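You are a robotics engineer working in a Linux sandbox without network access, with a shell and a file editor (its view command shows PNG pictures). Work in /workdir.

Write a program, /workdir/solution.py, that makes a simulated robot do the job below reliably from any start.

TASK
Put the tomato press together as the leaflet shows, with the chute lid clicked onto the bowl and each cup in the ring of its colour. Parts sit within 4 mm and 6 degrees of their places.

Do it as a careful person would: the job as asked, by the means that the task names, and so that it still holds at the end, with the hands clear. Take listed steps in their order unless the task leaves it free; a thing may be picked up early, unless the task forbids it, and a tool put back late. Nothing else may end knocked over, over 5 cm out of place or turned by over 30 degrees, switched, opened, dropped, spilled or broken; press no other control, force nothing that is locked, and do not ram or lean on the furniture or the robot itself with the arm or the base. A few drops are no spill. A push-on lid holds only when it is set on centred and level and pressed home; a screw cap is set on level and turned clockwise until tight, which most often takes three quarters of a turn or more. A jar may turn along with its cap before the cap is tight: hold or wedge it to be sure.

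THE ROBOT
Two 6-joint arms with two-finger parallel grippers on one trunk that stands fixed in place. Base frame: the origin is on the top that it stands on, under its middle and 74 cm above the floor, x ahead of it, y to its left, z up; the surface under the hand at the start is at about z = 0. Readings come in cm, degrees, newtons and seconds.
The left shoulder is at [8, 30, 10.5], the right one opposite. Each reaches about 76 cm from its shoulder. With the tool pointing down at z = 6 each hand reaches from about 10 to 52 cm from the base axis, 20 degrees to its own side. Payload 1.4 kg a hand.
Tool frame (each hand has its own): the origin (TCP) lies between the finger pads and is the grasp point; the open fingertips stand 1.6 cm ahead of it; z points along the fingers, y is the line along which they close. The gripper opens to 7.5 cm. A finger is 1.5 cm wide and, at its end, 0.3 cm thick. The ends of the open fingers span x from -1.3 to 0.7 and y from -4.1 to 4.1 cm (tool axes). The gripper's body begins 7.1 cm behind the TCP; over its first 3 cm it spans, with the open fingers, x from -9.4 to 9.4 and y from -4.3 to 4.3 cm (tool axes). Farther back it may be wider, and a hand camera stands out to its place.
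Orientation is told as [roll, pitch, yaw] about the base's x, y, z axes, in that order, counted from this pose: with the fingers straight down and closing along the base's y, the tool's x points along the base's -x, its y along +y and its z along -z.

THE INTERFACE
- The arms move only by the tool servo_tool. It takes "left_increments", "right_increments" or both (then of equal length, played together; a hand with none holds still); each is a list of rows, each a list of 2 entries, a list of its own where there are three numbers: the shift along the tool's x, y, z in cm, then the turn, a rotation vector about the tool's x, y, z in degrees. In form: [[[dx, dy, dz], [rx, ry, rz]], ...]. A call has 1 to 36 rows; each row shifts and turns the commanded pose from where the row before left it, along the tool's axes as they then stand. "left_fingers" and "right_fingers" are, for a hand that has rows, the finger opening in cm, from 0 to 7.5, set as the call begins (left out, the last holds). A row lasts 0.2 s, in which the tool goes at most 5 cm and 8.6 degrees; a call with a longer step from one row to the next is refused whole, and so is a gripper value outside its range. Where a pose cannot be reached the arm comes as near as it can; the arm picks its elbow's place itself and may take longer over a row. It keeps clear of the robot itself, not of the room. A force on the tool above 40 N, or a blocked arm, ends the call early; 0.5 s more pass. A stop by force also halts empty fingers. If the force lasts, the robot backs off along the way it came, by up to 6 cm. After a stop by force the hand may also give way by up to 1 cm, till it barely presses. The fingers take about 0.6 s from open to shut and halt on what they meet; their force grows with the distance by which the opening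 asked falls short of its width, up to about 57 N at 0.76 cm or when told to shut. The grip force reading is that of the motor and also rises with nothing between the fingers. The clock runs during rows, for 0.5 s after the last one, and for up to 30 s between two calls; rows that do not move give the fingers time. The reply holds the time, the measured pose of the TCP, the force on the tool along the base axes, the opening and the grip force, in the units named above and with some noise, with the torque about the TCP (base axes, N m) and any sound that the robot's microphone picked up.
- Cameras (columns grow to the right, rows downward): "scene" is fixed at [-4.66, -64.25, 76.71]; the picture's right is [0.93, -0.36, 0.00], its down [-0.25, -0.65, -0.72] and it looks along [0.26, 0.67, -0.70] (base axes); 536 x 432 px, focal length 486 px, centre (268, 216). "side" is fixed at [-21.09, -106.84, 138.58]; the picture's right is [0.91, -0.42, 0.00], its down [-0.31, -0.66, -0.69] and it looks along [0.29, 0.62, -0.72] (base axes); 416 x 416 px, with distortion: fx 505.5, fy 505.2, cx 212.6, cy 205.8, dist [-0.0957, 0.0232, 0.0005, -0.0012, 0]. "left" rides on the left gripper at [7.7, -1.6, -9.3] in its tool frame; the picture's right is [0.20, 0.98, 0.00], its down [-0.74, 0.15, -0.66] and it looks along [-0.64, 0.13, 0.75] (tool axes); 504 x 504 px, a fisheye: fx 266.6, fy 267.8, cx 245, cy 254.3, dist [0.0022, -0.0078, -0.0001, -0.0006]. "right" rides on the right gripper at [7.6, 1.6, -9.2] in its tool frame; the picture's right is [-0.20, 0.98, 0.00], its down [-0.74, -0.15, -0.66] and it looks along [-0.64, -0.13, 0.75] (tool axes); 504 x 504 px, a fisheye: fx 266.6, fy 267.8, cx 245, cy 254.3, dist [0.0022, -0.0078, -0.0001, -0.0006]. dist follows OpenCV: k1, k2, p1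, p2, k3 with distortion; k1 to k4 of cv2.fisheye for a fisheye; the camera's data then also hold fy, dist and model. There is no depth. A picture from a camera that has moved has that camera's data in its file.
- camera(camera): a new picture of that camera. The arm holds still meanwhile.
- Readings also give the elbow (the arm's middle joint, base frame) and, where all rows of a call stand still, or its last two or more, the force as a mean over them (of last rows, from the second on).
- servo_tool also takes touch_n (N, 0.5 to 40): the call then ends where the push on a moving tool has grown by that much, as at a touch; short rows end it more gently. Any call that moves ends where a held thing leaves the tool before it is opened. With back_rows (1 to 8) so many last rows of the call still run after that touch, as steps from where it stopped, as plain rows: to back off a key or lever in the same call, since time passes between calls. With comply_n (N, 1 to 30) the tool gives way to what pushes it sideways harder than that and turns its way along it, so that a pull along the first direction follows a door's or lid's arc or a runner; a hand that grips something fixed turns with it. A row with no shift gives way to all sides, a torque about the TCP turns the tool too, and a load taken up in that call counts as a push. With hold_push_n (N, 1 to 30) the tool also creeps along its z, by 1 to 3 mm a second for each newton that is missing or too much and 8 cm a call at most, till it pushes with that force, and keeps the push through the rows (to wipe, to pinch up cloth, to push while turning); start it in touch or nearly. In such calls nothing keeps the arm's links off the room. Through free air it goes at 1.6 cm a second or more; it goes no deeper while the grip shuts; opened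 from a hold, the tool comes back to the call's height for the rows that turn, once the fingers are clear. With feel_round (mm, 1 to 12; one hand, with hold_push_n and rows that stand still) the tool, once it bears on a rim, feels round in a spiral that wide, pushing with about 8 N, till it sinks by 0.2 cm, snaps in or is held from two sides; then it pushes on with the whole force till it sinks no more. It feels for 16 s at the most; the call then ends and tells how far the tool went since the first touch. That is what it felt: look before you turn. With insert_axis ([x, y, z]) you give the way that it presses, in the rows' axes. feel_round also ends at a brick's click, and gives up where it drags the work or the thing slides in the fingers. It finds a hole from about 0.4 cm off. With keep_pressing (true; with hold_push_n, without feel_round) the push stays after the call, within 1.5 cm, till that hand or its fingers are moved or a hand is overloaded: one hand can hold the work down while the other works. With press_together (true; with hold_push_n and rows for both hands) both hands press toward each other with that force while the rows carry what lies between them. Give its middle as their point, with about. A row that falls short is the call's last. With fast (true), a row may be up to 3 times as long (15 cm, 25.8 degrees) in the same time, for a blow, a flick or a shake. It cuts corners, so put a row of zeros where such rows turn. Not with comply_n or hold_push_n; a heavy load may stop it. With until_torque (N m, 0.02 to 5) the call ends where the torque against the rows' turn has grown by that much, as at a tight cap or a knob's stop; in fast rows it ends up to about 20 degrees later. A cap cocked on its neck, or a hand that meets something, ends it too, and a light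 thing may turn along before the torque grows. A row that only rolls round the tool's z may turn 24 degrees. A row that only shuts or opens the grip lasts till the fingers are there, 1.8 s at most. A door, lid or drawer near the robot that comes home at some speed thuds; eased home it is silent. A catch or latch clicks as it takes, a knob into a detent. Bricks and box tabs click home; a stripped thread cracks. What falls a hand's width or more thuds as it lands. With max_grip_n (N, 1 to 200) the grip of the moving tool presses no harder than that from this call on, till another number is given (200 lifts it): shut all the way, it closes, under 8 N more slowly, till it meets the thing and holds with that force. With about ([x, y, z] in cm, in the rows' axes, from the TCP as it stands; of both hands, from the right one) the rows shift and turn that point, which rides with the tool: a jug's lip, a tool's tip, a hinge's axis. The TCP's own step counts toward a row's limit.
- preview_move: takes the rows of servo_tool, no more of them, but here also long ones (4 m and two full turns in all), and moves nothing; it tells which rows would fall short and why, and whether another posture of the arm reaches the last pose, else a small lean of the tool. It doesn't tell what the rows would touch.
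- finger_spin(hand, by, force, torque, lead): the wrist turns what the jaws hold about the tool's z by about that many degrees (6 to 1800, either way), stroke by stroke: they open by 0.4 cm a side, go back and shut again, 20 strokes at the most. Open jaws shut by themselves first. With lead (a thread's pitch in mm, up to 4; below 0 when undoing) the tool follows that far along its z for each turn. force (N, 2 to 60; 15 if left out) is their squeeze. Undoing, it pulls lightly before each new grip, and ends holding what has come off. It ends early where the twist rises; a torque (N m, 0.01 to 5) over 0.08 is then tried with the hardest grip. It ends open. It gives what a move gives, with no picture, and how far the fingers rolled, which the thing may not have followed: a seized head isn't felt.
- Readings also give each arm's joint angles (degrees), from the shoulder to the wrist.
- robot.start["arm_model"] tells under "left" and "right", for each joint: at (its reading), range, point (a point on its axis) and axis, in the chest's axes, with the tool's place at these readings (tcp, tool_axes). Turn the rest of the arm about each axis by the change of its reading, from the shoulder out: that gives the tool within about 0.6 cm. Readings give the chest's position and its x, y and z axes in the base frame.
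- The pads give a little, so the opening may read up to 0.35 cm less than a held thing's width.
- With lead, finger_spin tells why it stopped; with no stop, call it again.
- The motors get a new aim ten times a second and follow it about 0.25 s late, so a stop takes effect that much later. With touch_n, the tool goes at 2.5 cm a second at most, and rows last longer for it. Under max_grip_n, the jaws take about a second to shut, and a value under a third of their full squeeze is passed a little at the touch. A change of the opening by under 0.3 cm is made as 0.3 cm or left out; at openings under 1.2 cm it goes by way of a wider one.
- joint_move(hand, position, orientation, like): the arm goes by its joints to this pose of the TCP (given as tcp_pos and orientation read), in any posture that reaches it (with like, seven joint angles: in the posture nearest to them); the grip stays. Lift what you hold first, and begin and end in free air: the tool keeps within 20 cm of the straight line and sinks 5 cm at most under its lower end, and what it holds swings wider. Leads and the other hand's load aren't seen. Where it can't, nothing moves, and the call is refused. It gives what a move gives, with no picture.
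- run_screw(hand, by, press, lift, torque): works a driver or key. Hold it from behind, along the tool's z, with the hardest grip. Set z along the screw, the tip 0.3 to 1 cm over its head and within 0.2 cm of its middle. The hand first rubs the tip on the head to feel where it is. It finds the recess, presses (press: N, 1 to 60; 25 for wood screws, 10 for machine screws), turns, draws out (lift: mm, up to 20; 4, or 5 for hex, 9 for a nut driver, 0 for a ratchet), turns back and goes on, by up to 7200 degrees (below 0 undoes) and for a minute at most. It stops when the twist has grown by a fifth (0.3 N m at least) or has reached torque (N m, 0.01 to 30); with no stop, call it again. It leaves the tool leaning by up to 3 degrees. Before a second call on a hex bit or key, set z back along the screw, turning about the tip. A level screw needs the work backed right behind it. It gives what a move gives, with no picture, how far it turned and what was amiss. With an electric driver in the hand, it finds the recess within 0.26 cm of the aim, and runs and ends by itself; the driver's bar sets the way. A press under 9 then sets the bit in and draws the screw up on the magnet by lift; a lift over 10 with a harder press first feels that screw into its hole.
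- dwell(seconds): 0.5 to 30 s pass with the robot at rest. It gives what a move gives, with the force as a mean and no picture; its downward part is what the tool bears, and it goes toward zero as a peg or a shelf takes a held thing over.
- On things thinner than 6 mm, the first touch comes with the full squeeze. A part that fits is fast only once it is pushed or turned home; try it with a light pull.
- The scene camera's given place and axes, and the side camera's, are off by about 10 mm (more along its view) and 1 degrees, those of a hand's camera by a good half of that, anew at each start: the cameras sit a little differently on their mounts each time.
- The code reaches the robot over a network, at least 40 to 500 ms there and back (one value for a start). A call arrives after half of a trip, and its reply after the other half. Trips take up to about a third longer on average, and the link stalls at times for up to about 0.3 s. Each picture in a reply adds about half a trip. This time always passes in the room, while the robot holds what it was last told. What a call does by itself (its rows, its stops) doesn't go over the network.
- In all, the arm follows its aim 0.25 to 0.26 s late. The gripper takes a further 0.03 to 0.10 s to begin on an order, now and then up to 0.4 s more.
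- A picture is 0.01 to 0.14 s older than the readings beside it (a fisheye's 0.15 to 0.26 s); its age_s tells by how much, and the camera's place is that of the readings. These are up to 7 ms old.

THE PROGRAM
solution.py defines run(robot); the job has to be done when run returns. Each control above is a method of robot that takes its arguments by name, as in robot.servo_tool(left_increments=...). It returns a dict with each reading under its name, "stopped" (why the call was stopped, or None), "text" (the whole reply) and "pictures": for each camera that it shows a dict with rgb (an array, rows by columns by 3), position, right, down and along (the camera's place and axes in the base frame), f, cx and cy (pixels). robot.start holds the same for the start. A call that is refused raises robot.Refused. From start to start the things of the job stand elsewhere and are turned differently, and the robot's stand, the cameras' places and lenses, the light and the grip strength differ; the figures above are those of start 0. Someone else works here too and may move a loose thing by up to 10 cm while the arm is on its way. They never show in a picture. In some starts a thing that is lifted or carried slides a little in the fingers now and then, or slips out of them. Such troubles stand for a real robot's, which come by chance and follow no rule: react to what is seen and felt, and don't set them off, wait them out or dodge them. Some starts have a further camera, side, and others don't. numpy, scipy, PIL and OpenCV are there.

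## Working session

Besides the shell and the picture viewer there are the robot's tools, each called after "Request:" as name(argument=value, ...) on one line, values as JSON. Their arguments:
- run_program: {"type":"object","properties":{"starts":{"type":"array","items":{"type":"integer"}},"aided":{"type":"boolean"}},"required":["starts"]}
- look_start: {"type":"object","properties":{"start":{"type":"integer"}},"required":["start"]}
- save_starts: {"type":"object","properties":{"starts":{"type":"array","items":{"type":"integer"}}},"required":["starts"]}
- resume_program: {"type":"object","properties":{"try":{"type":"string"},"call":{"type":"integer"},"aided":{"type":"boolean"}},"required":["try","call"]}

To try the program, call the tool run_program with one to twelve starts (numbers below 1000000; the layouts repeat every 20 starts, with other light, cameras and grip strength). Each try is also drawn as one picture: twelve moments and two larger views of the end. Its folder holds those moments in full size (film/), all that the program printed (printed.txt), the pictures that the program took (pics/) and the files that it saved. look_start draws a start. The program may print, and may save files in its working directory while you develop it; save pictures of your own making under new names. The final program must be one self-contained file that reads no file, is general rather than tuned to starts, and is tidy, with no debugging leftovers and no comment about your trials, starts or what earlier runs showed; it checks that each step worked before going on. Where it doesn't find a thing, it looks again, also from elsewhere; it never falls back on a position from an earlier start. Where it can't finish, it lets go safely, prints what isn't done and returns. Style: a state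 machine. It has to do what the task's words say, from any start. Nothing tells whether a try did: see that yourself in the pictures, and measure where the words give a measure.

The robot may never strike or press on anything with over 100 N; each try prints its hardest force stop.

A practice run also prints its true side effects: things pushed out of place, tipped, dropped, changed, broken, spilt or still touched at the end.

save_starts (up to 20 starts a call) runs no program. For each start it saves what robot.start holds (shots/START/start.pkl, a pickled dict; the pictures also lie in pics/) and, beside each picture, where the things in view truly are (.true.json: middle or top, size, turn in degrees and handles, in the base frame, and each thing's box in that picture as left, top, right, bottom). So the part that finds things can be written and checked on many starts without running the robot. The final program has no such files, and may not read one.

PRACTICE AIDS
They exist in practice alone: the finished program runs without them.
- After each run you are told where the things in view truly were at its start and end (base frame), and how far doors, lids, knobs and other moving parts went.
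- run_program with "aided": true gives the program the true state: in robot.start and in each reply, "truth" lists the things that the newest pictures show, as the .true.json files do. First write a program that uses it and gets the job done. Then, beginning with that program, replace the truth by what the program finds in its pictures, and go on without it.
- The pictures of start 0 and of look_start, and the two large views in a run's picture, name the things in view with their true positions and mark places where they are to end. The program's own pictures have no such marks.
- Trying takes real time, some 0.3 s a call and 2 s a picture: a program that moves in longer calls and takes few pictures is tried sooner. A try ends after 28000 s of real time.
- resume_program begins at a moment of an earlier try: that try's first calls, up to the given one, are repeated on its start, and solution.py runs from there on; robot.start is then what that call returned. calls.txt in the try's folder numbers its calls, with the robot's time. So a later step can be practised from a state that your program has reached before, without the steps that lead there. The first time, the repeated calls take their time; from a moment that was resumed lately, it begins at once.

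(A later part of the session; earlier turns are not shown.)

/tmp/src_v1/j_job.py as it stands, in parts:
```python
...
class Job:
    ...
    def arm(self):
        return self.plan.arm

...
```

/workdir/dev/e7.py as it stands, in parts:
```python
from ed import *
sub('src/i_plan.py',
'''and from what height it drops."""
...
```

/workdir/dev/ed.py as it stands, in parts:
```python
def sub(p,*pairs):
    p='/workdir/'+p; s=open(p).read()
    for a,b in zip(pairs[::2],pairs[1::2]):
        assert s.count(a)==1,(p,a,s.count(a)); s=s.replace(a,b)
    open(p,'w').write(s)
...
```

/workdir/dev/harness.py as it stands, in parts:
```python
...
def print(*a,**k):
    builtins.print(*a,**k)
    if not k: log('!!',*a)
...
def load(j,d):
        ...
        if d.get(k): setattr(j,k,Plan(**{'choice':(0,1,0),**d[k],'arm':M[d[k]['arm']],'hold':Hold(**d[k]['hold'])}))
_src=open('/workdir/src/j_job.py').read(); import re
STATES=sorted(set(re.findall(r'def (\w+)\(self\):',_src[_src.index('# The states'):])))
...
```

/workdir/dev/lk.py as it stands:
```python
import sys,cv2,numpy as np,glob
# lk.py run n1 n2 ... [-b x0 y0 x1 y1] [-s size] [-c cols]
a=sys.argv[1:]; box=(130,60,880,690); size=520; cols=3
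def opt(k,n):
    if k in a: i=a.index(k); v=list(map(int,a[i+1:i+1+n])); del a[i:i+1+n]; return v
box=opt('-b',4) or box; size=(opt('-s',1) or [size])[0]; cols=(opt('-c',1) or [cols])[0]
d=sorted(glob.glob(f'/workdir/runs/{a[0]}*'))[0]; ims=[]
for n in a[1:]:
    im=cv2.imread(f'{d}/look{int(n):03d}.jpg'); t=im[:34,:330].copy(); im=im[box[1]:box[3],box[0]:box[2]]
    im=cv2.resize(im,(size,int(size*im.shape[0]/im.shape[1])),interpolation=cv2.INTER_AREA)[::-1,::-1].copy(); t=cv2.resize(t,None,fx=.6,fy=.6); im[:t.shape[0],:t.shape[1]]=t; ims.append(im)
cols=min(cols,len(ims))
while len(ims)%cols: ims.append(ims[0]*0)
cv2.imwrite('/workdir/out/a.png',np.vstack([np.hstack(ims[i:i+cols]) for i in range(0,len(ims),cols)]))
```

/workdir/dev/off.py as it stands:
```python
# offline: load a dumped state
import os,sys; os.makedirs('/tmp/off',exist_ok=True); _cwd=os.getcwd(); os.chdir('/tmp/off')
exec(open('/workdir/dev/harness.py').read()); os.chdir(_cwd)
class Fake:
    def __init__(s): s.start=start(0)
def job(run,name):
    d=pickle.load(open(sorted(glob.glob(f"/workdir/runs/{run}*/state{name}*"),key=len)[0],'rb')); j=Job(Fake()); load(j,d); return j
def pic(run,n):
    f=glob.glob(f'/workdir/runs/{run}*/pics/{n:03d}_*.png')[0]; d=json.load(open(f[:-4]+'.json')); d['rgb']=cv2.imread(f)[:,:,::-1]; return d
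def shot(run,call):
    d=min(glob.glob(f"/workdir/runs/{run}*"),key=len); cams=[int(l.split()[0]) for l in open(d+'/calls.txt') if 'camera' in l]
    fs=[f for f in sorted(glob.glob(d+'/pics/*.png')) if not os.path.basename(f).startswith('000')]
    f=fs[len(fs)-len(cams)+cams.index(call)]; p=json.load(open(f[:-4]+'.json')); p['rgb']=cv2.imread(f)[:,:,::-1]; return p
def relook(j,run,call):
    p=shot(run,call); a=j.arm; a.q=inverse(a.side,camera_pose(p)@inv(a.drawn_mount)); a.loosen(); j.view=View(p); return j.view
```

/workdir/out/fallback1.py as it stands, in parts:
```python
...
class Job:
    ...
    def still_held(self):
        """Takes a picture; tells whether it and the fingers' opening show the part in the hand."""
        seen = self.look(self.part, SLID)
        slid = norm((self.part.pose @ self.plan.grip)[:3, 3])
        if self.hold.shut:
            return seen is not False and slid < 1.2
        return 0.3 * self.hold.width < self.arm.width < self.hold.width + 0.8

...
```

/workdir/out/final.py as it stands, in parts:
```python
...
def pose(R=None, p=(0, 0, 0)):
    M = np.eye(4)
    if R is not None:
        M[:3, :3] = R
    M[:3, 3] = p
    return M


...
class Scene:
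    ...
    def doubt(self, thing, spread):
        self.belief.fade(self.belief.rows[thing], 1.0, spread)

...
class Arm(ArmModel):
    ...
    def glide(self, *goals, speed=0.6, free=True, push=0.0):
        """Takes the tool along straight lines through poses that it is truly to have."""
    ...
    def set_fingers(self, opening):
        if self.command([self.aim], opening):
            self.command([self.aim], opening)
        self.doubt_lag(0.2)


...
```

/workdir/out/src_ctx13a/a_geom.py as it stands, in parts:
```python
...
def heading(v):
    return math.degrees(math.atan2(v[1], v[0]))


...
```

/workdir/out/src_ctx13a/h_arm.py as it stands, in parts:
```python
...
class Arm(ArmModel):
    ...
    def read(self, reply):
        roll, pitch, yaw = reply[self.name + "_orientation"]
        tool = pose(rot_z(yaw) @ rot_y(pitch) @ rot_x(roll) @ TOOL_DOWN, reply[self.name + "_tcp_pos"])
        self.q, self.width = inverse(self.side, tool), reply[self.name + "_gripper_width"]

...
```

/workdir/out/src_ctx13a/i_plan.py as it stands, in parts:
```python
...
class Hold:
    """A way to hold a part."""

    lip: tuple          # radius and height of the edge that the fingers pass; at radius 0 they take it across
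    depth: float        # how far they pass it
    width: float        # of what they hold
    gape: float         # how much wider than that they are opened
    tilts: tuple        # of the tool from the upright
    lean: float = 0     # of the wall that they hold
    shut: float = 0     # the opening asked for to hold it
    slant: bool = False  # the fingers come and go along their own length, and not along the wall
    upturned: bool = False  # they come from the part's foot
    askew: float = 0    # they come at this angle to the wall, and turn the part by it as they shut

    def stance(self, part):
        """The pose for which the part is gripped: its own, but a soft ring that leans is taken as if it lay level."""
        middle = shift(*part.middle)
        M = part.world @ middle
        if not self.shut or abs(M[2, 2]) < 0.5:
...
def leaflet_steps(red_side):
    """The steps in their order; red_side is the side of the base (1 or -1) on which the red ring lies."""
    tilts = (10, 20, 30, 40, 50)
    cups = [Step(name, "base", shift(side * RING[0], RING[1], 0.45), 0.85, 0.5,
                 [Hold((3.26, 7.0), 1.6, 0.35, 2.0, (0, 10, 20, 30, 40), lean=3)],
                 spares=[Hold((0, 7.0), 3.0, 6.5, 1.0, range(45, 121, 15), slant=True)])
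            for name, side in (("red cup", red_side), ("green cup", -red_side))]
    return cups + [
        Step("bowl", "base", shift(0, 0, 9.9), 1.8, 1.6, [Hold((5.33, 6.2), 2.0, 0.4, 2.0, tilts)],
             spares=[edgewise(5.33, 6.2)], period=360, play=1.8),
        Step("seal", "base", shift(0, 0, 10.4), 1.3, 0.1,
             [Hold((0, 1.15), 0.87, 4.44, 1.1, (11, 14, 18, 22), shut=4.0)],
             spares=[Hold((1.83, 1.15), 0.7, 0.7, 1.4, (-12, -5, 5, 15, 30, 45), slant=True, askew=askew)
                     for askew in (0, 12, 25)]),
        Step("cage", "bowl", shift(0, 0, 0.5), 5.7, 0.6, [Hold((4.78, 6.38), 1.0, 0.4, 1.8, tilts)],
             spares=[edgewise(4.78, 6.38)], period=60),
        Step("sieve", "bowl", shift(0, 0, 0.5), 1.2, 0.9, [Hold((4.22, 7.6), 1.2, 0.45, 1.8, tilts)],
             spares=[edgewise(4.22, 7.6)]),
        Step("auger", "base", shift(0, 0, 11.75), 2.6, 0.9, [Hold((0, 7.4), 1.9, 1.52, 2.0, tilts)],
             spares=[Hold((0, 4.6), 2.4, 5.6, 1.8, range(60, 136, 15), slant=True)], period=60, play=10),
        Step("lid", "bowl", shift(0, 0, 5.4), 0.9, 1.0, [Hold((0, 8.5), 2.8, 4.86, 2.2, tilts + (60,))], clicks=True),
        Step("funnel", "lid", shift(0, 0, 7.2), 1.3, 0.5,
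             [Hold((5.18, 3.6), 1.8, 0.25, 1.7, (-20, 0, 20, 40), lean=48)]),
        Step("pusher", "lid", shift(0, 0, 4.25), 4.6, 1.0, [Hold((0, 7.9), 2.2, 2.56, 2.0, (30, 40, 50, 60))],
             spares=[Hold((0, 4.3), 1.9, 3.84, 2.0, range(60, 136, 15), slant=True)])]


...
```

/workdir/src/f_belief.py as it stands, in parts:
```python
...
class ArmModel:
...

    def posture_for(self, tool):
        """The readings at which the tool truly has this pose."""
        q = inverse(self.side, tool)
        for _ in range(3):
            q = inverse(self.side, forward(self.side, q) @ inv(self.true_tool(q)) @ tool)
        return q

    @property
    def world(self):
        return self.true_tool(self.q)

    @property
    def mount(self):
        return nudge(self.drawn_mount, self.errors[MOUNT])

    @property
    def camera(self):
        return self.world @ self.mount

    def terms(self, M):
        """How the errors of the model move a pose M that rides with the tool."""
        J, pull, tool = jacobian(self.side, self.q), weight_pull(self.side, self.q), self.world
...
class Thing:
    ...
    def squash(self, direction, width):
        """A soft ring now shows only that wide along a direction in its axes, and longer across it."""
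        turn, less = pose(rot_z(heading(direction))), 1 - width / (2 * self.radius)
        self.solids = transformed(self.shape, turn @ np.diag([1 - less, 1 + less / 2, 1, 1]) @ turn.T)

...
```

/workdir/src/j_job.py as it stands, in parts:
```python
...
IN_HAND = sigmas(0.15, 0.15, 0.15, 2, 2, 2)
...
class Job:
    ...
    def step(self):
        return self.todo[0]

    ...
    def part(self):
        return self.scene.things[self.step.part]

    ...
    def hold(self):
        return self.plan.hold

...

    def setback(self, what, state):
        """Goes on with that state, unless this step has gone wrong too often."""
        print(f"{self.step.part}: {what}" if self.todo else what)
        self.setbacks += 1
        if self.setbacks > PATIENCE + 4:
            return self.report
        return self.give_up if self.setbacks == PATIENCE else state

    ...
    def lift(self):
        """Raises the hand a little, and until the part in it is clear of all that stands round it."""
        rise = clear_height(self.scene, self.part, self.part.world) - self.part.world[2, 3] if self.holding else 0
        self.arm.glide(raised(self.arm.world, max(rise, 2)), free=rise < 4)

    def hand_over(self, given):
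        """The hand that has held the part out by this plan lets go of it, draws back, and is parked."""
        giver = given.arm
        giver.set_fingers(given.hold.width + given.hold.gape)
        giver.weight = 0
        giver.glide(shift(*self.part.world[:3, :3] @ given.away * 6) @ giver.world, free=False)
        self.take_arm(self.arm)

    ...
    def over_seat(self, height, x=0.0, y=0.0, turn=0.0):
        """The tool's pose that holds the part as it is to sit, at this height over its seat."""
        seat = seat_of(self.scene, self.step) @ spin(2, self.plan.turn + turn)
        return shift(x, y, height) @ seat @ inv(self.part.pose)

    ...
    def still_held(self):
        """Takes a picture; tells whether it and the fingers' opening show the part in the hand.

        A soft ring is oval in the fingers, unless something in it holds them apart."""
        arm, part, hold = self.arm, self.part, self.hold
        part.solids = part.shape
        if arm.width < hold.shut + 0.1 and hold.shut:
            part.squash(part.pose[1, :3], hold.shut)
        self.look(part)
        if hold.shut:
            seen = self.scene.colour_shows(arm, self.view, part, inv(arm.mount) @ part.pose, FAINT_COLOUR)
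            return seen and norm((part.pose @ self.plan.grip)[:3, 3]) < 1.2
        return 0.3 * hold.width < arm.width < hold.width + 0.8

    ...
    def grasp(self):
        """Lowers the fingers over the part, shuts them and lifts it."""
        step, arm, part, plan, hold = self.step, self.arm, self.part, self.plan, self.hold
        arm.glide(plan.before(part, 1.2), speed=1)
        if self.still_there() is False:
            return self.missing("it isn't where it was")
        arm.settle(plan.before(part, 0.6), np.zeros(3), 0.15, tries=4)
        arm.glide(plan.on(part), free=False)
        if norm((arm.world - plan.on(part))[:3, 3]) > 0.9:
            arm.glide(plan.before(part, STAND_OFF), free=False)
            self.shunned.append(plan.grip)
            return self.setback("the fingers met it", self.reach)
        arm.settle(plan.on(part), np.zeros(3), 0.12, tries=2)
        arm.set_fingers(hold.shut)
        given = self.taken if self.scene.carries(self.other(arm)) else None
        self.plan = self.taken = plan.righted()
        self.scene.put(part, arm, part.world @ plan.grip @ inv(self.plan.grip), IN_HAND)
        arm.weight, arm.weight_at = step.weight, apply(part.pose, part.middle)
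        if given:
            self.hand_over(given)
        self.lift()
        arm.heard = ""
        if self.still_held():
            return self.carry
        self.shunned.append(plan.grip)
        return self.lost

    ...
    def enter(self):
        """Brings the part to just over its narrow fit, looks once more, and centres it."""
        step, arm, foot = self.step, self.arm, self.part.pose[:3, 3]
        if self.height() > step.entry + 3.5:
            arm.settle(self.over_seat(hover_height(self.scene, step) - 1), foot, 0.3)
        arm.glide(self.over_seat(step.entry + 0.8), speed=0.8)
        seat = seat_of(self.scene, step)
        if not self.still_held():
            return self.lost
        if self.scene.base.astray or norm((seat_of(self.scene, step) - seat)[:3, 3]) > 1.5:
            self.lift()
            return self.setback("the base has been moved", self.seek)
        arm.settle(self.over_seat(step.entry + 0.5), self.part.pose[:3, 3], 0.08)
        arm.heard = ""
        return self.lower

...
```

```bash
cd /workdir/dev; export OMP_NUM_THREADS=1 OPENBLAS_NUM_THREADS=1; cat > ed1.py <<'E'
from ed import *
sub('src/i_plan.py',
'''    shut: float = 0     # the opening asked for to hold it
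''','''    shut: float = 0     # the opening asked for to hold it; at this one a soft ring is still round enough for its seat
    firm: float = 0     # the narrower opening with which such a ring is carried
''',
'shut=4.0)','shut=4.0, firm=3.3)')
sub('src/j_job.py',
'''    def setback(self, what, state):
''','''    @property
    def squashed(self):
        """Whether a soft ring is oval in the fingers, as it is unless something in it holds them apart."""
        return self.hold.shut > 0 and self.arm.width < self.hold.shut + 0.17

    def setback(self, what, state):
''',
'''        """Takes a picture; tells whether it and the fingers' opening show the part in the hand.

        A soft ring is oval in the fingers, unless something in it holds them apart."""
''','''        """Takes a picture; tells whether it and the fingers' opening show the part in the hand."""
''',
'''        if arm.width < hold.shut + 0.1 and hold.shut:
            part.squash(part.pose[1, :3], hold.shut)
''','''        if self.squashed:
            part.squash(part.pose[1, :3], arm.width)
''',
'''            self.hand_over(given)
        self.lift()
''','''            self.hand_over(given)
        if self.squashed:
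            arm.set_fingers(hold.firm)
        self.lift()
''',
'''        """Brings the part to just over its narrow fit, looks once more, and centres it."""
''','''        """Brings the part to just over its narrow fit, looks once more, and centres it; a soft ring is eased first."""
''',
'''        arm.glide(self.over_seat(step.entry + 0.8), speed=0.8)
''','''        if self.squashed and not step.aside:
            arm.set_fingers(self.hold.shut)
            self.scene.doubt(self.part, IN_HAND)
        arm.glide(self.over_seat(step.entry + 0.8), speed=0.8)
''')
E
python ed1.py; cd ..; python dev/build.py out/final.py; awk 'length>120' out/final.py; echo '{"until":"cage"}' > dev/cfg.json; grep -n "class Belief" -A62 src/f_belief.py | sed -n 1,70p
```

```text
2374 lines
10:class Belief:
11-    """A Kalman filter over small corrections to its members, each of which takes its own in by correct()."""
12-
13-    def __init__(self):
14-        self.cov, self.rows = np.zeros((0, 0)), {}
15-
16-    def reset(self, member, spread):
17-        """From now on the member is known within this covariance, whatever is known of the others."""
18-        if member not in self.rows:
19-            self.rows[member] = len(self.cov) + np.arange(len(spread))
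20-            self.cov = np.pad(self.cov, (0, len(spread)))
21-        self.fade(self.rows[member], 0.0, spread)
22-
23-    def fade(self, rows, kept, added):
24-        self.cov[rows] *= kept
25-        self.cov[:, rows] *= kept
26-        self.cov[np.ix_(rows, rows)] += added
27-
28-    def turn(self, thing, angle, doubt):
29-        """Turns a thing about its axis; its turn is then known within doubt."""
30-        rows, J = self.rows[thing], np.kron(np.eye(2), rot_z(-angle))
31-        thing.pose = thing.pose @ pose(rot_z(angle))
32-        self.cov[rows] = J @ self.cov[rows]
33-        self.cov[:, rows] = self.cov[:, rows] @ J.T
34-        self.fade(rows[5:], 0.0, doubt ** 2)
35-
36-    def matrix(self, terms):
37-        H = np.zeros((6, len(self.cov)))
38-        for member, part in terms:
39-            H[:, self.rows[member]] += part
40-        return H
41-
42-    def spread(self, terms):
43-        """The covariance of a sum of the members' corrections, each times its matrix."""
44-        H = self.matrix(terms)
45-        return H @ self.cov @ H.T + 1e-6 * np.eye(6)
46-
47-    def learn(self, terms, expected, fit, floor=FIT_FLOOR):
48-        """Takes in a fit of a pose that was expected elsewhere, and whose nudge the terms make up."""
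49-        H = self.matrix(terms)
50-        shared = self.cov @ H.T
51-        gain = shared @ inv(np.eye(6) + fit.info @ (H @ shared + floor))
52-        correction = gain @ (fit.info @ gap(expected, fit.pose) + fit.pull)
53-        self.cov -= gain @ fit.info @ shared.T
54-        self.cov = (self.cov + self.cov.T) / 2
55-        for member, rows in self.rows.items():
56-            member.correct(correction[rows])
57-
58-
59-class ArmModel:
60-    """Where a tool and its camera truly are at given readings of the joints."""
61-
62-    def __init__(self, name, belief):
63-        self.name, self.side, self.belief = name, SIDES[name], belief
64-        self.errors = np.zeros(len(ARM_SPREAD))
65-        belief.reset(self, sigmas(*ARM_SPREAD))
66-        s = self.side
67-        along = unit([-0.643, 0.1335 * s, 0.7542])
68-        right = unit(np.cross([-0.7385, 0.153 * s, -0.6565], along))
69-        self.drawn_mount = pose(np.array([right, np.cross(along, right), along]).T, (7.72, -1.58 * s, -9.3))
70-        self.root = shift(6, 30 * s, 0)
71-        self.q, self.width, self.seen_at = np.zeros(6), 7.5, np.zeros(6)
72-
```

```bash
cd /workdir; echo '{}' > dev/cfg.json; cp -r src out/src_ctx13b
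```

```text
(no output)
```

Request:
run_program(starts=[122,124,126,127,128,129,130,131,132,133,134,140])

```text
start 122: the program ran to its end; ended at 684 s after 282 calls; force stops 0; side effects: none; picture: runs/050_start122/film.png
truly, at the start (base frame, cm): tomato press base middle [33.2, -1.2, 7.5], turned -86.0 degrees; green skin cup middle [27.8, -20.4, 3.9], turned 24.0 degrees; red sauce cup middle [25.0, -31.8, 3.9], turned -92.0 degrees; press bowl middle [37.6, 35.9, 3.5], turned -86.0 degrees; shaft seal middle [28.7, 18.8, 1.0], turned 92.0 degrees; wiper cage middle [39.4, 20.4, 3.6], turned -86.0 degrees; sieve basket middle [21.1, 39.3, 4.2], turned -156.0 degrees; press auger middle [27.6, -42.5, 4.1], turned 72.0 degrees; feed funnel middle [42.5, -44.1, 2.2], turned 13.0 degrees; tomato pusher middle [19.9, 18.9, 4.4], turned -151.0 degrees; chute lid middle [40.6, -25.0, 4.7], turned -92.0 degrees; white drying tray middle [33.5, -32.1, 0.6], turned -92.0 degrees; green drying tray middle [31.9, 28.3, 0.6], turned -86.0 degrees; press leaflet middle [60.1, -0.1, 13.3], turned -90.0 degrees
truly, at the end (base frame, cm): tomato press base middle [33.2, -1.2, 7.5], turned -86.0 degrees; green skin cup middle [26.6, 4.1, 4.0], turned 77.0 degrees; red sauce cup middle [27.3, -7.4, 4.0], turned -103.0 degrees; press bowl middle [35.8, -1.0, 13.1], turned -87.0 degrees; shaft seal middle [36.2, -1.0, 11.1], turned 11.0 degrees; wiper cage middle [36.2, -1.0, 13.7], turned -86.0 degrees; sieve basket middle [36.1, -1.2, 14.3], turned 50.0 degrees; press auger middle [36.2, -1.0, 15.6], turned -146.0 degrees; feed funnel middle [36.2, -1.0, 24.5], turned 66.0 degrees; tomato pusher middle [36.2, -1.1, 23.7], turned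 173.0 degrees; chute lid middle [36.2, -1.0, 19.7], turned -67.0 degrees; green drying tray middle [31.9, 28.3, 0.6], turned -86.0 degrees; white drying tray middle [33.5, -32.1, 0.6], turned -92.0 degrees
seal: it isn't in the fingers
seal: it left the fingers over its seat
funnel: it doesn't sit right
The press is put together.

start 124: the program ran to its end; ended at 741 s after 236 calls; force stops 0; side effects: none; picture: runs/050_start124/film.png
truly, at the start (base frame, cm): tomato press base middle [32.6, 9.0, 7.5], turned -88.0 degrees; green skin cup middle [23.5, -14.1, 3.9], turned 12.0 degrees; red sauce cup middle [26.9, -25.3, 3.9], turned -86.0 degrees; press bowl middle [37.6, 45.8, 3.5], turned -86.0 degrees; shaft seal middle [30.1, 35.5, 1.0], turned 173.0 degrees; wiper cage middle [39.4, 30.3, 3.6], turned -86.0 degrees; sieve basket middle [20.4, 46.6, 4.2], turned 71.0 degrees; press auger middle [30.7, -34.9, 4.1], turned -86.0 degrees; feed funnel middle [45.4, -33.3, 2.2], turned 41.0 degrees; tomato pusher middle [20.2, 26.4, 4.4], turned 22.0 degrees; chute lid middle [41.7, -16.9, 4.7], turned -86.0 degrees; white drying tray middle [35.4, -24.7, 0.6], turned -86.0 degrees; green drying tray middle [31.9, 38.2, 0.6], turned -86.0 degrees; press leaflet middle [60.4, 10.5, 13.3], turned -86.0 degrees
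truly, at the end (base frame, cm): tomato press base middle [32.6, 9.0, 7.5], turned -88.0 degrees; green skin cup middle [26.0, 14.6, 4.0], turned 35.0 degrees; red sauce cup middle [26.5, 3.1, 4.0], turned -99.0 degrees; press bowl middle [35.1, 9.1, 13.1], turned -89.0 degrees; shaft seal middle [35.6, 9.1, 11.1], turned 164.0 degrees; wiper cage middle [35.5, 9.1, 13.7], turned -89.0 degrees; sieve basket middle [35.7, 9.2, 14.3], turned -55.0 degrees; press auger middle [35.7, 9.1, 15.6], turned -88.0 degrees; feed funnel middle [35.5, 9.0, 24.5], turned 138.0 degrees; tomato pusher middle [35.6, 9.0, 23.7], turned 6.0 degrees; chute lid middle [35.5, 9.1, 19.7], turned -69.0 degrees; white drying tray middle [35.4, -24.7, 0.6], turned -86.0 degrees; green drying tray middle [31.9, 38.2, 0.6], turned -86.0 degrees
seal: it left the fingers over its seat
sieve: it isn't where it was
The press is put together.

start 126: the program ran to its end; ended at 595 s after 236 calls; force stops 0; side effects: none; picture: runs/050_start126/film.png
truly, at the start (base frame, cm): tomato press base middle [32.5, 18.6, 7.5], turned -88.0 degrees; green skin cup middle [26.5, -1.2, 3.9], turned -86.0 degrees; red sauce cup middle [27.7, -19.9, 3.9], turned -116.0 degrees; press bowl middle [37.6, 55.9, 3.5], turned -86.0 degrees; shaft seal middle [29.8, 43.4, 1.0], turned -175.0 degrees; wiper cage middle [39.4, 40.4, 3.6], turned -86.0 degrees; sieve basket middle [22.6, 56.5, 4.2], turned -86.0 degrees; press auger middle [6.9, -10.8, 3.7], turned 139.0 degrees; feed funnel middle [41.9, -22.4, 2.2], turned -157.0 degrees; tomato pusher middle [23.2, 46.2, 4.4], turned -86.0 degrees; chute lid middle [41.9, -2.8, 4.7], turned -86.0 degrees; green drying tray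 middle [31.9, 48.3, 0.6], turned -86.0 degrees; white drying tray middle [35.6, -10.6, 0.6], turned -86.0 degrees
truly, at the end (base frame, cm): tomato press base middle [32.5, 18.6, 7.5], turned -88.0 degrees; green skin cup middle [25.8, 24.2, 4.0], turned -76.0 degrees; red sauce cup middle [26.4, 12.6, 4.0], turned -125.0 degrees; press bowl middle [34.9, 18.8, 13.1], turned -88.0 degrees; shaft seal middle [35.5, 18.8, 11.1], turned -175.0 degrees; wiper cage middle [35.4, 18.7, 13.7], turned -148.0 degrees; sieve basket middle [35.6, 18.8, 14.3], turned -159.0 degrees; press auger middle [35.5, 18.8, 15.6], turned -147.0 degrees; feed funnel middle [35.4, 18.9, 24.5], turned -129.0 degrees; tomato pusher middle [35.3, 18.9, 23.7], turned 140.0 degrees; chute lid middle [35.4, 18.8, 19.7], turned -60.0 degrees; green drying tray middle [31.9, 48.3, 0.6], turned -86.0 degrees; white drying tray middle [35.6, -10.6, 0.6], turned -86.0 degrees; press leaflet middle [60.4, 20.5, 13.3], turned -86.0 degrees
seal: it left the fingers over its seat
The press is put together.

start 127: the program ran to its end; ended at 616 s after 239 calls; force stops 0; side effects: none; picture: runs/050_start127/film.png
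truly, at the start (base frame, cm): tomato press base middle [33.2, 8.8, 7.5], turned -86.0 degrees; green skin cup middle [25.9, -10.5, 3.9], turned 139.0 degrees; red sauce cup middle [25.7, -22.3, 3.9], turned -85.0 degrees; press bowl middle [37.6, 45.9, 3.5], turned -86.0 degrees; shaft seal middle [29.7, 34.4, 1.0], turned -93.0 degrees; wiper cage middle [39.4, 30.4, 3.6], turned -86.0 degrees; sieve basket middle [20.3, 49.3, 4.2], turned -2.0 degrees; press auger middle [23.3, -31.8, 4.1], turned -171.0 degrees; feed funnel middle [41.7, -28.7, 2.2], turned -85.0 degrees; tomato pusher middle [21.9, 37.6, 4.4], turned -37.0 degrees; chute lid middle [40.4, -13.6, 4.7], turned -85.0 degrees; white drying tray middle [34.2, -21.6, 0.6], turned -85.0 degrees; green drying tray middle [31.9, 38.3, 0.6], turned -86.0 degrees; press leaflet middle [60.4, 10.5, 13.3], turned -86.0 degrees
truly, at the end (base frame, cm): tomato press base middle [33.2, 8.8, 7.5], turned -86.0 degrees; green skin cup middle [26.6, 14.2, 4.0], turned 157.0 degrees; red sauce cup middle [27.3, 2.7, 4.0], turned -79.0 degrees; press bowl middle [35.9, 9.0, 13.1], turned -87.0 degrees; shaft seal middle [36.2, 9.0, 11.1], turned -130.0 degrees; wiper cage middle [36.3, 9.0, 13.7], turned -87.0 degrees; sieve basket middle [36.1, 9.1, 14.3], turned -142.0 degrees; press auger middle [36.2, 9.0, 15.6], turned -146.0 degrees; feed funnel middle [36.3, 9.0, 24.5], turned -80.0 degrees; tomato pusher middle [36.2, 9.0, 23.7], turned -26.0 degrees; chute lid middle [36.3, 9.0, 19.7], turned -78.0 degrees; green drying tray middle [31.9, 38.3, 0.6], turned -86.0 degrees; white drying tray middle [34.2, -21.6, 0.6], turned -85.0 degrees; press leaflet middle [60.4, 10.5, 13.3], turned -86.0 degrees
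red cup: it isn't where it was
seal: it left the fingers over its seat
The press is put together.

start 128: the program ran to its end; ended at 731 s after 283 calls; force stops 0; side effects: none; picture: runs/050_start128/film.png
truly, at the start (base frame, cm): tomato press base middle [33.2, 18.8, 7.5], turned -86.0 degrees; green skin cup middle [25.9, -7.4, 3.9], turned 85.0 degrees; red sauce cup middle [30.6, -19.0, 3.9], turned 130.0 degrees; press bowl middle [35.8, 56.2, 3.5], turned -92.0 degrees; shaft seal middle [19.0, 40.7, 1.0], turned -38.0 degrees; wiper cage middle [36.2, 40.6, 3.6], turned -92.0 degrees; sieve basket middle [19.4, 60.5, 4.2], turned -51.0 degrees; press auger middle [10.6, -11.3, 3.7], turned -142.0 degrees; feed funnel middle [46.0, -21.7, 2.2], turned 152.0 degrees; tomato pusher middle [20.6, 47.8, 4.4], turned -92.0 degrees; chute lid middle [39.2, -4.6, 4.7], turned 149.0 degrees; press leaflet middle [59.8, 26.9, 13.3], turned -87.0 degrees; white drying tray middle [35.6, -10.6, 0.6], turned -86.0 degrees; green drying tray middle [29.4, 49.2, 0.6], turned -92.0 degrees
truly, at the end (base frame, cm): tomato press base middle [33.2, 18.8, 7.5], turned -86.0 degrees; green skin cup middle [26.5, 24.0, 4.0], turned 95.0 degrees; red sauce cup middle [27.1, 12.6, 4.0], turned 145.0 degrees; press bowl middle [36.0, 18.7, 13.1], turned -21.0 degrees; shaft seal middle [36.2, 19.0, 11.1], turned 39.0 degrees; wiper cage middle [36.2, 19.0, 13.7], turned -86.0 degrees; sieve basket middle [36.2, 18.9, 14.3], turned -119.0 degrees; press auger middle [36.2, 19.0, 15.6], turned -87.0 degrees; feed funnel middle [36.2, 19.2, 24.5], turned 161.0 degrees; tomato pusher middle [36.1, 19.1, 23.7], turned 125.0 degrees; chute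 lid middle [36.2, 19.1, 19.7], turned 160.0 degrees; green drying tray middle [29.4, 49.2, 0.6], turned -92.0 degrees; press leaflet middle [59.8, 26.9, 13.3], turned -87.0 degrees; white drying tray middle [35.6, -10.6, 0.6], turned -86.0 degrees
seal: it left the fingers over its seat
cage: it doesn't sit right
auger: the arm was stopped: stopped in row 6 (left hand): the held thing left the tool; the commanded pose is now the measured one
auger: it isn't in the fingers
lid: the arm was stopped: stopped in row 10 (left hand): the held thing left the tool; the commanded pose is now the measured one
lid: it isn't in the fingers
The press is put together.

start 129: the program ran to its end; ended at 645 s after 251 calls; force stops 0; side effects: none; picture: runs/050_start129/film.png
truly, at the start (base frame, cm): tomato press base middle [33.2, 8.8, 7.5], turned -86.0 degrees; green skin cup middle [27.5, -10.7, 3.9], turned 22.0 degrees; red sauce cup middle [25.9, -20.6, 3.9], turned -90.0 degrees; press bowl middle [36.2, 46.1, 3.5], turned -85.0 degrees; shaft seal middle [25.7, 27.3, 1.0], turned 31.0 degrees; wiper cage middle [38.4, 30.6, 3.6], turned -85.0 degrees; sieve basket middle [20.9, 48.5, 4.2], turned -16.0 degrees; press auger middle [23.4, -31.9, 4.1], turned -58.0 degrees; feed funnel middle [36.2, -30.3, 2.2], turned 87.0 degrees; tomato pusher middle [22.0, 36.0, 4.4], turned -85.0 degrees; chute lid middle [41.2, -13.2, 4.7], turned -90.0 degrees; white drying tray middle [34.4, -20.6, 0.6], turned -90.0 degrees; green drying tray middle [30.7, 38.4, 0.6], turned -85.0 degrees; press leaflet middle [60.4, 10.5, 13.3], turned -86.0 degrees
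truly, at the end (base frame, cm): tomato press base middle [33.2, 8.8, 7.5], turned -86.0 degrees; green skin cup middle [26.5, 14.1, 4.0], turned 32.0 degrees; red sauce cup middle [27.2, 2.7, 4.0], turned -97.0 degrees; press bowl middle [35.8, 9.0, 13.1], turned -87.0 degrees; shaft seal middle [36.2, 9.0, 11.1], turned 106.0 degrees; wiper cage middle [36.2, 9.0, 13.7], turned -88.0 degrees; sieve basket middle [36.2, 8.9, 14.3], turned -154.0 degrees; press auger middle [36.3, 9.0, 15.6], turned -25.0 degrees; feed funnel middle [36.3, 9.0, 24.5], turned 106.0 degrees; tomato pusher middle [36.3, 9.0, 23.7], turned 156.0 degrees; chute lid middle [36.3, 9.0, 19.7], turned -84.0 degrees; green drying tray middle [30.7, 38.4, 0.6], turned -85.0 degrees; white drying tray middle [34.4, -20.6, 0.6], turned -90.0 degrees; press leaflet middle [60.4, 10.5, 13.3], turned -86.0 degrees
seal: it left the fingers over its seat
The press is put together.

start 130: the program ran to its end; ended at 713 s after 270 calls; force stops 0; side effects: none; picture: runs/050_start130/film.png
truly, at the start (base frame, cm): tomato press base middle [38.2, -26.2, 7.5], turned -86.0 degrees; green skin cup middle [35.7, -43.9, 3.9], turned 93.0 degrees; red sauce cup middle [13.1, -59.6, 3.5], turned -35.0 degrees; press bowl middle [40.0, 11.8, 3.5], turned -84.0 degrees; shaft seal middle [30.2, -7.7, 1.0], turned 89.0 degrees; wiper cage middle [42.1, -5.1, 3.6], turned 30.0 degrees; sieve basket middle [25.0, 11.8, 4.2], turned -84.0 degrees; press auger middle [33.9, -59.1, 4.1], turned 136.0 degrees; feed funnel middle [52.3, -62.9, 2.2], turned 31.0 degrees; tomato pusher middle [23.7, -0.1, 4.4], turned -40.0 degrees; chute lid middle [46.9, -47.8, 4.7], turned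 -86.0 degrees; white drying tray middle [40.6, -55.6, 0.6], turned -86.0 degrees; green drying tray middle [34.6, 4.0, 0.6], turned -84.0 degrees
truly, at the end (base frame, cm): tomato press base middle [38.2, -26.2, 7.5], turned -86.0 degrees; green skin cup middle [31.4, -20.9, 4.0], turned 131.0 degrees; red sauce cup middle [32.2, -32.3, 4.0], turned 68.0 degrees; press bowl middle [40.7, -26.0, 13.1], turned -86.0 degrees; shaft seal middle [41.1, -26.0, 11.1], turned 39.0 degrees; wiper cage middle [41.2, -26.0, 13.7], turned 33.0 degrees; sieve basket middle [41.0, -25.9, 14.3], turned -126.0 degrees; press auger middle [41.2, -26.0, 15.6], turned -146.0 degrees; feed funnel middle [41.0, -25.9, 24.5], turned 49.0 degrees; tomato pusher middle [41.0, -26.0, 23.7], turned -127.0 degrees; chute lid middle [41.1, -26.0, 19.7], turned -58.0 degrees; white drying tray middle [40.6, -55.6, 0.6], turned -86.0 degrees; green drying tray middle [34.7, 4.0, 0.6], turned -84.0 degrees
seal: it left the fingers over its seat
seal: it isn't plainly seen on its seat
seal: the arm was stopped: stopped in row 9 (right hand): the held thing left the tool; the commanded pose is now the measured one
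seal: it left the fingers over its seat
seal: it isn't plainly seen on its seat
seal: the arm was stopped: stopped in row 9 (right hand): the held thing left the tool; the commanded pose is now the measured one
seal: it left the fingers over its seat
The press is put together.

start 131: the program ran to its end; ended at 664 s after 237 calls; force stops 0; side effects: none; picture: runs/050_start131/film.png
truly, at the start (base frame, cm): tomato press base middle [31.8, 8.9, 7.5], turned -88.0 degrees; green skin cup middle [24.1, -12.7, 3.9], turned -88.0 degrees; red sauce cup middle [24.5, -22.7, 3.9], turned -88.0 degrees; press bowl middle [37.3, 46.1, 3.5], turned -88.0 degrees; shaft seal middle [27.8, 28.1, 1.0], turned -178.0 degrees; wiper cage middle [38.7, 30.5, 3.6], turned -88.0 degrees; sieve basket middle [22.3, 47.2, 4.2], turned -88.0 degrees; press auger middle [28.4, -34.7, 4.1], turned 31.0 degrees; feed funnel middle [43.5, -33.2, 2.2], turned -50.0 degrees; tomato pusher middle [20.3, 36.7, 4.4], turned 81.0 degrees; chute lid middle [39.5, -14.7, 4.7], turned -88.0 degrees; white drying tray middle [33.0, -22.3, 0.6], turned -88.0 degrees; green drying tray middle [31.4, 38.7, 0.6], turned -88.0 degrees; press leaflet middle [60.6, 4.1, 13.3], turned -86.0 degrees
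truly, at the end (base frame, cm): tomato press base middle [31.8, 8.9, 7.5], turned -88.0 degrees; green skin cup middle [25.2, 14.4, 4.0], turned -77.0 degrees; red sauce cup middle [25.6, 3.0, 4.0], turned -111.0 degrees; press bowl middle [34.3, 9.0, 13.1], turned -88.0 degrees; shaft seal middle [34.8, 9.1, 11.1], turned -121.0 degrees; wiper cage middle [34.8, 9.0, 13.7], turned -89.0 degrees; sieve basket middle [34.9, 9.2, 14.3], turned 132.0 degrees; press auger middle [34.8, 9.0, 15.6], turned 31.0 degrees; feed funnel middle [34.7, 9.0, 24.5], turned 55.0 degrees; tomato pusher middle [34.8, 8.9, 23.7], turned 83.0 degrees; chute lid middle [34.7, 9.0, 19.7], turned -65.0 degrees; green drying tray middle [31.4, 38.7, 0.6], turned -88.0 degrees; white drying tray middle [33.0, -22.3, 0.6], turned -88.0 degrees
seal: the arm was stopped: stopped in row 2 (left hand): the held thing left the tool; the commanded pose is now the measured one
seal: it left the fingers over its seat
The press is put together.

start 132: the program ran to its end; ended at 683 s after 257 calls; force stops 0; side effects: none; picture: runs/050_start132/film.png
truly, at the start (base frame, cm): tomato press base middle [27.0, 18.9, 7.5], turned -87.0 degrees; green skin cup middle [29.2, -3.6, 3.9], turned -137.0 degrees; red sauce cup middle [31.8, -15.5, 3.9], turned -77.0 degrees; press bowl middle [37.6, 55.9, 3.5], turned -86.0 degrees; shaft seal middle [23.9, 40.0, 1.0], turned 170.0 degrees; wiper cage middle [35.4, 40.8, 3.6], turned -23.0 degrees; sieve basket middle [22.6, 56.5, 4.2], turned -86.0 degrees; press auger middle [29.5, -24.5, 4.1], turned -82.0 degrees; feed funnel middle [46.2, -23.6, 2.2], turned -5.0 degrees; tomato pusher middle [21.1, 47.5, 4.4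], turned -78.0 degrees; chute lid middle [42.6, -7.3, 4.7], turned 5.0 degrees; white drying tray middle [36.6, -13.4, 0.6], turned -82.0 degrees; press leaflet middle [60.4, 20.6, 13.3], turned -86.0 degrees; green drying tray middle [31.9, 48.3, 0.6], turned -86.0 degrees
truly, at the end (base frame, cm): tomato press base middle [27.0, 18.9, 7.5], turned -87.0 degrees; green skin cup middle [20.3, 24.5, 4.0], turned -146.0 degrees; red sauce cup middle [20.9, 13.0, 4.0], turned -71.0 degrees; press bowl middle [29.5, 19.1, 13.1], turned -88.0 degrees; shaft seal middle [30.0, 19.1, 11.1], turned 34.0 degrees; wiper cage middle [30.0, 19.2, 13.7], turned -87.0 degrees; sieve basket middle [30.0, 19.2, 14.3], turned -180.0 degrees; press auger middle [30.0, 19.1, 15.6], turned -87.0 degrees; feed funnel middle [29.8, 19.1, 24.5], turned 105.0 degrees; tomato pusher middle [29.9, 19.1, 23.7], turned 127.0 degrees; chute lid middle [29.9, 19.1, 19.7], turned 4.0 degrees; green drying tray middle [31.9, 48.3, 0.6], turned -86.0 degrees; white drying tray middle [36.6, -13.4, 0.6], turned -82.0 degrees; press leaflet middle [60.4, 20.6, 13.3], turned -86.0 degrees
seal: it left the fingers over its seat
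pusher: as it is held, it can't be set on its seat
The press is put together.

start 133: the program ran to its end; ended at 743 s after 252 calls; force stops 0; side effects: none; picture: runs/050_start133/film.png
truly, at the start (base frame, cm): tomato press base middle [32.0, 8.5, 7.5], turned -87.0 degrees; green skin cup middle [24.1, -13.2, 3.9], turned -81.0 degrees; red sauce cup middle [25.7, -23.1, 3.9], turned -81.0 degrees; press bowl middle [36.4, 48.3, 3.5], turned -87.0 degrees; shaft seal middle [22.4, 30.3, 1.0], turned -87.0 degrees; wiper cage middle [33.2, 30.8, 3.6], turned -123.0 degrees; sieve basket middle [21.0, 52.0, 4.2], turned -2.0 degrees; press auger middle [25.1, -35.5, 4.1], turned -171.0 degrees; feed funnel middle [38.6, -28.3, 2.2], turned -65.0 degrees; tomato pusher middle [20.3, 37.6, 4.4], turned 137.0 degrees; chute lid middle [39.7, -13.4, 4.7], turned -81.0 degrees; white drying tray middle [34.1, -21.8, 0.6], turned -81.0 degrees; green drying tray middle [30.7, 40.8, 0.6], turned -87.0 degrees; press leaflet middle [60.1, 15.8, 13.3], turned -90.0 degrees
truly, at the end (base frame, cm): tomato press base middle [32.0, 8.5, 7.5], turned -87.0 degrees; green skin cup middle [25.4, 13.9, 4.0], turned -67.0 degrees; red sauce cup middle [25.9, 2.5, 4.0], turned -102.0 degrees; press bowl middle [34.6, 8.6, 13.1], turned -88.0 degrees; shaft seal middle [35.1, 8.6, 11.1], turned -115.0 degrees; wiper cage middle [35.1, 8.6, 13.7], turned -88.0 degrees; sieve basket middle [35.1, 8.7, 14.3], turned -131.0 degrees; press auger middle [35.0, 8.6, 15.6], turned -28.0 degrees; feed funnel middle [35.0, 8.6, 24.5], turned -58.0 degrees; tomato pusher middle [35.1, 8.6, 23.7], turned 139.0 degrees; chute lid middle [35.1, 8.6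, 19.7], turned -75.0 degrees; white drying tray middle [34.1, -21.8, 0.6], turned -81.0 degrees; green drying tray middle [30.7, 40.8, 0.6], turned -87.0 degrees; press leaflet middle [60.1, 15.8, 13.3], turned -90.0 degrees
seal: this hand can't take it as it stands
seal: no grip takes it from where it is to its seat
seal: it left the fingers over its seat
The press is put together.

start 134: the program ran to its end; ended at 636 s after 234 calls; force stops 0; side effects: none; picture: runs/050_start134/film.png
truly, at the start (base frame, cm): tomato press base middle [33.9, -21.2, 7.5], turned -87.0 degrees; green skin cup middle [24.7, -45.6, 3.9], turned -76.0 degrees; red sauce cup middle [30.1, -64.8, 3.9], turned -64.0 degrees; press bowl middle [38.1, 16.4, 3.5], turned -89.0 degrees; shaft seal middle [28.6, 0.2, 1.0], turned 30.0 degrees; wiper cage middle [39.2, 0.8, 3.6], turned -89.0 degrees; sieve basket middle [23.1, 17.8, 4.2], turned -89.0 degrees; press auger middle [7.4, -59.5, 3.7], turned 38.0 degrees; feed funnel middle [41.9, -57.5, 2.2], turned -83.0 degrees; tomato pusher middle [19.8, 7.6, 4.4], turned 166.0 degrees; chute lid middle [40.1, -44.5, 4.7], turned -76.0 degrees; white drying tray middle [35.3, -53.3, 0.6], turned -76.0 degrees; green drying tray middle [32.1, 9.1, 0.6], turned -89.0 degrees
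truly, at the end (base frame, cm): tomato press base middle [33.9, -21.2, 7.5], turned -87.0 degrees; green skin cup middle [27.3, -15.8, 4.0], turned -1.0 degrees; red sauce cup middle [27.8, -27.2, 4.0], turned 45.0 degrees; press bowl middle [36.5, -21.1, 13.1], turned -88.0 degrees; shaft seal middle [36.9, -21.1, 11.1], turned 60.0 degrees; wiper cage middle [36.9, -21.2, 13.7], turned -88.0 degrees; sieve basket middle [37.0, -21.1, 14.3], turned -166.0 degrees; press auger middle [36.9, -21.0, 15.6], turned 154.0 degrees; feed funnel middle [36.9, -21.1, 24.5], turned -25.0 degrees; tomato pusher middle [36.9, -21.2, 23.7], turned 103.0 degrees; chute lid middle [36.9, -21.1, 19.7], turned -31.0 degrees; white drying tray middle [35.3, -53.3, 0.6], turned -76.0 degrees; green drying tray middle [32.1, 9.1, 0.6], turned -89.0 degrees; press leaflet middle [59.4, -20.3, 13.3], turned -91.0 degrees
seal: it left the fingers over its seat
The press is put together.

start 140: the program ran to its end; ended at 702 s after 263 calls; force stops 0; side effects: none; picture: runs/050_start140/film.png
truly, at the start (base frame, cm): tomato press base middle [33.2, 8.8, 7.5], turned -86.0 degrees; green skin cup middle [21.4, -11.8, 3.9], turned 87.0 degrees; red sauce cup middle [24.9, -22.2, 3.9], turned -86.0 degrees; press bowl middle [37.2, 46.3, 3.5], turned -86.0 degrees; shaft seal middle [23.4, 28.2, 1.0], turned -86.0 degrees; wiper cage middle [38.1, 30.5, 3.6], turned 17.0 degrees; sieve basket middle [19.8, 45.9, 4.2], turned -115.0 degrees; press auger middle [22.9, -34.3, 4.1], turned -12.0 degrees; feed funnel middle [40.6, -29.0, 2.2], turned -86.0 degrees; tomato pusher middle [20.9, 35.2, 4.4], turned 107.0 degrees; chute lid middle [36.8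, -15.9, 4.7], turned 91.0 degrees; white drying tray middle [33.3, -21.7, 0.6], turned -86.0 degrees; green drying tray middle [31.5, 38.7, 0.6], turned -86.0 degrees; press leaflet middle [60.4, 10.5, 13.3], turned -86.0 degrees
truly, at the end (base frame, cm): tomato press base middle [33.2, 8.8, 7.5], turned -86.0 degrees; green skin cup middle [26.6, 14.1, 4.0], turned 116.0 degrees; red sauce cup middle [27.1, 2.8, 4.0], turned -106.0 degrees; press bowl middle [35.8, 9.0, 13.1], turned -87.0 degrees; shaft seal middle [36.2, 9.0, 11.1], turned -17.0 degrees; wiper cage middle [36.3, 9.0, 13.7], turned -26.0 degrees; sieve basket middle [36.3, 9.0, 14.3], turned 100.0 degrees; press auger middle [36.2, 9.0, 15.6], turned -29.0 degrees; feed funnel middle [36.2, 9.0, 24.5], turned -76.0 degrees; tomato pusher middle [36.2, 9.1, 23.7], turned 21.0 degrees; chute lid middle [36.3, 9.0, 19.7], turned 105.0 degrees; green drying tray middle [31.5, 38.7, 0.6], turned -86.0 degrees; white drying tray middle [33.4, -21.7, 0.6], turned -86.0 degrees; press leaflet middle [60.4, 10.5, 13.3], turned -86.0 degrees
seal: it left the fingers over its seat
auger: the arm was stopped: stopped in row 12 (right hand): the held thing left the tool; the commanded pose is now the measured one
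auger: it isn't in the fingers
pusher: this hand can't take it as it stands
pusher: no grip takes it from where it is to its seat
The press is put together.
```

```bash
cd /workdir; awk '/^choose.*bowl/{f=1} /^choose.*seal/{f=0} f' runs/050_start128/log.txt | grep -vE "^    (move|fingers)" | cut -c1-150; python - <<'E'
import os
os.environ['OMP_NUM_THREADS']='1'
exec(open('/workdir/dev/off.py').read())
for f in sorted(glob.glob('/workdir/runs/050_start128/state0*')):
    d=pickle.load(open(f,'rb')); p,h,tp,*_=d['things']['bowl']
    if p is not None and h is None: s=f'{heading(p[:,0]):.0f} {tp:.1f}'
    else: s=str(h)
    if s!=globals().get('last'): print(os.path.basename(f),s)
    last=s
E
```

```text
choose #62 bowl 542s
  plan left tilt 30 drop 0.0 cost 3.7
reach #62 bowl 549s
  look13#64 l True bowl 0.83/280 d0.16 a0.4; cage 0.68/285 d0.13 a0.2
  plan left tilt 30 drop 0.0 cost 4.2
grasp #64 bowl 567s
  look14#66 l True bowl 0.82/260 d0.16 a0.3; cage 0.66/226 d0.07 a0.2
  look15#72 l True bowl 0.76/230 d0.27 a0.5; cage 0.69/104 d0.10 a0.2
     inhand -0.06 -0.14 -0.33 -0.67 -0.14 -1.80 | off seat -37.22 2.08 -7.37 tilt 0.8 yaw -5.8
carry #72 bowl 590s
  look16#74 l True bowl 0.72/233 d0.02 a0.1; base 0.82/87 d0.13 a0.2
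     inhand -0.06 -0.14 -0.34 -0.63 -0.09 -1.94 | off seat 0.03 0.00 7.62 tilt 0.3 yaw -0.2
  plan left tilt 30 drop 0.0 cost 4.2
enter #74 bowl 607s
  look17#77 l True bowl 0.73/232 d0.01 a0.0; base 0.83/94 d0.05 a0.4; cage 0.75/201 d0.08 a0.1
     inhand -0.06 -0.15 -0.34 -0.63 -0.11 -2.00 | off seat 0.02 -0.02 2.73 tilt 0.5 yaw 0.0
lower #78 bowl 624s
release #80 bowl 629s
check #82 bowl 634s
  look18#83 l True bowl 0.80/253 d0.20 a0.3; base 0.75/122 d0.18 a0.2; cage 0.74/185 d0.06 a0.1
     off seat -0.03 0.03 0.07 tilt 0.4 yaw -0.2
tick_off #83 bowl 638s
state000_rise.pkl None
state006_survey.pkl -92 7.0
state017_begin.pkl -90 7.0
state064_grasp.pkl -95 7.0
state072_carry.pkl left
state082_check.pkl base
```

```bash
cd /workdir; python dev/lk.py 050_start128 13 14 15 16 18 22 -s 500 -c 3
```

```text
(no output)
```

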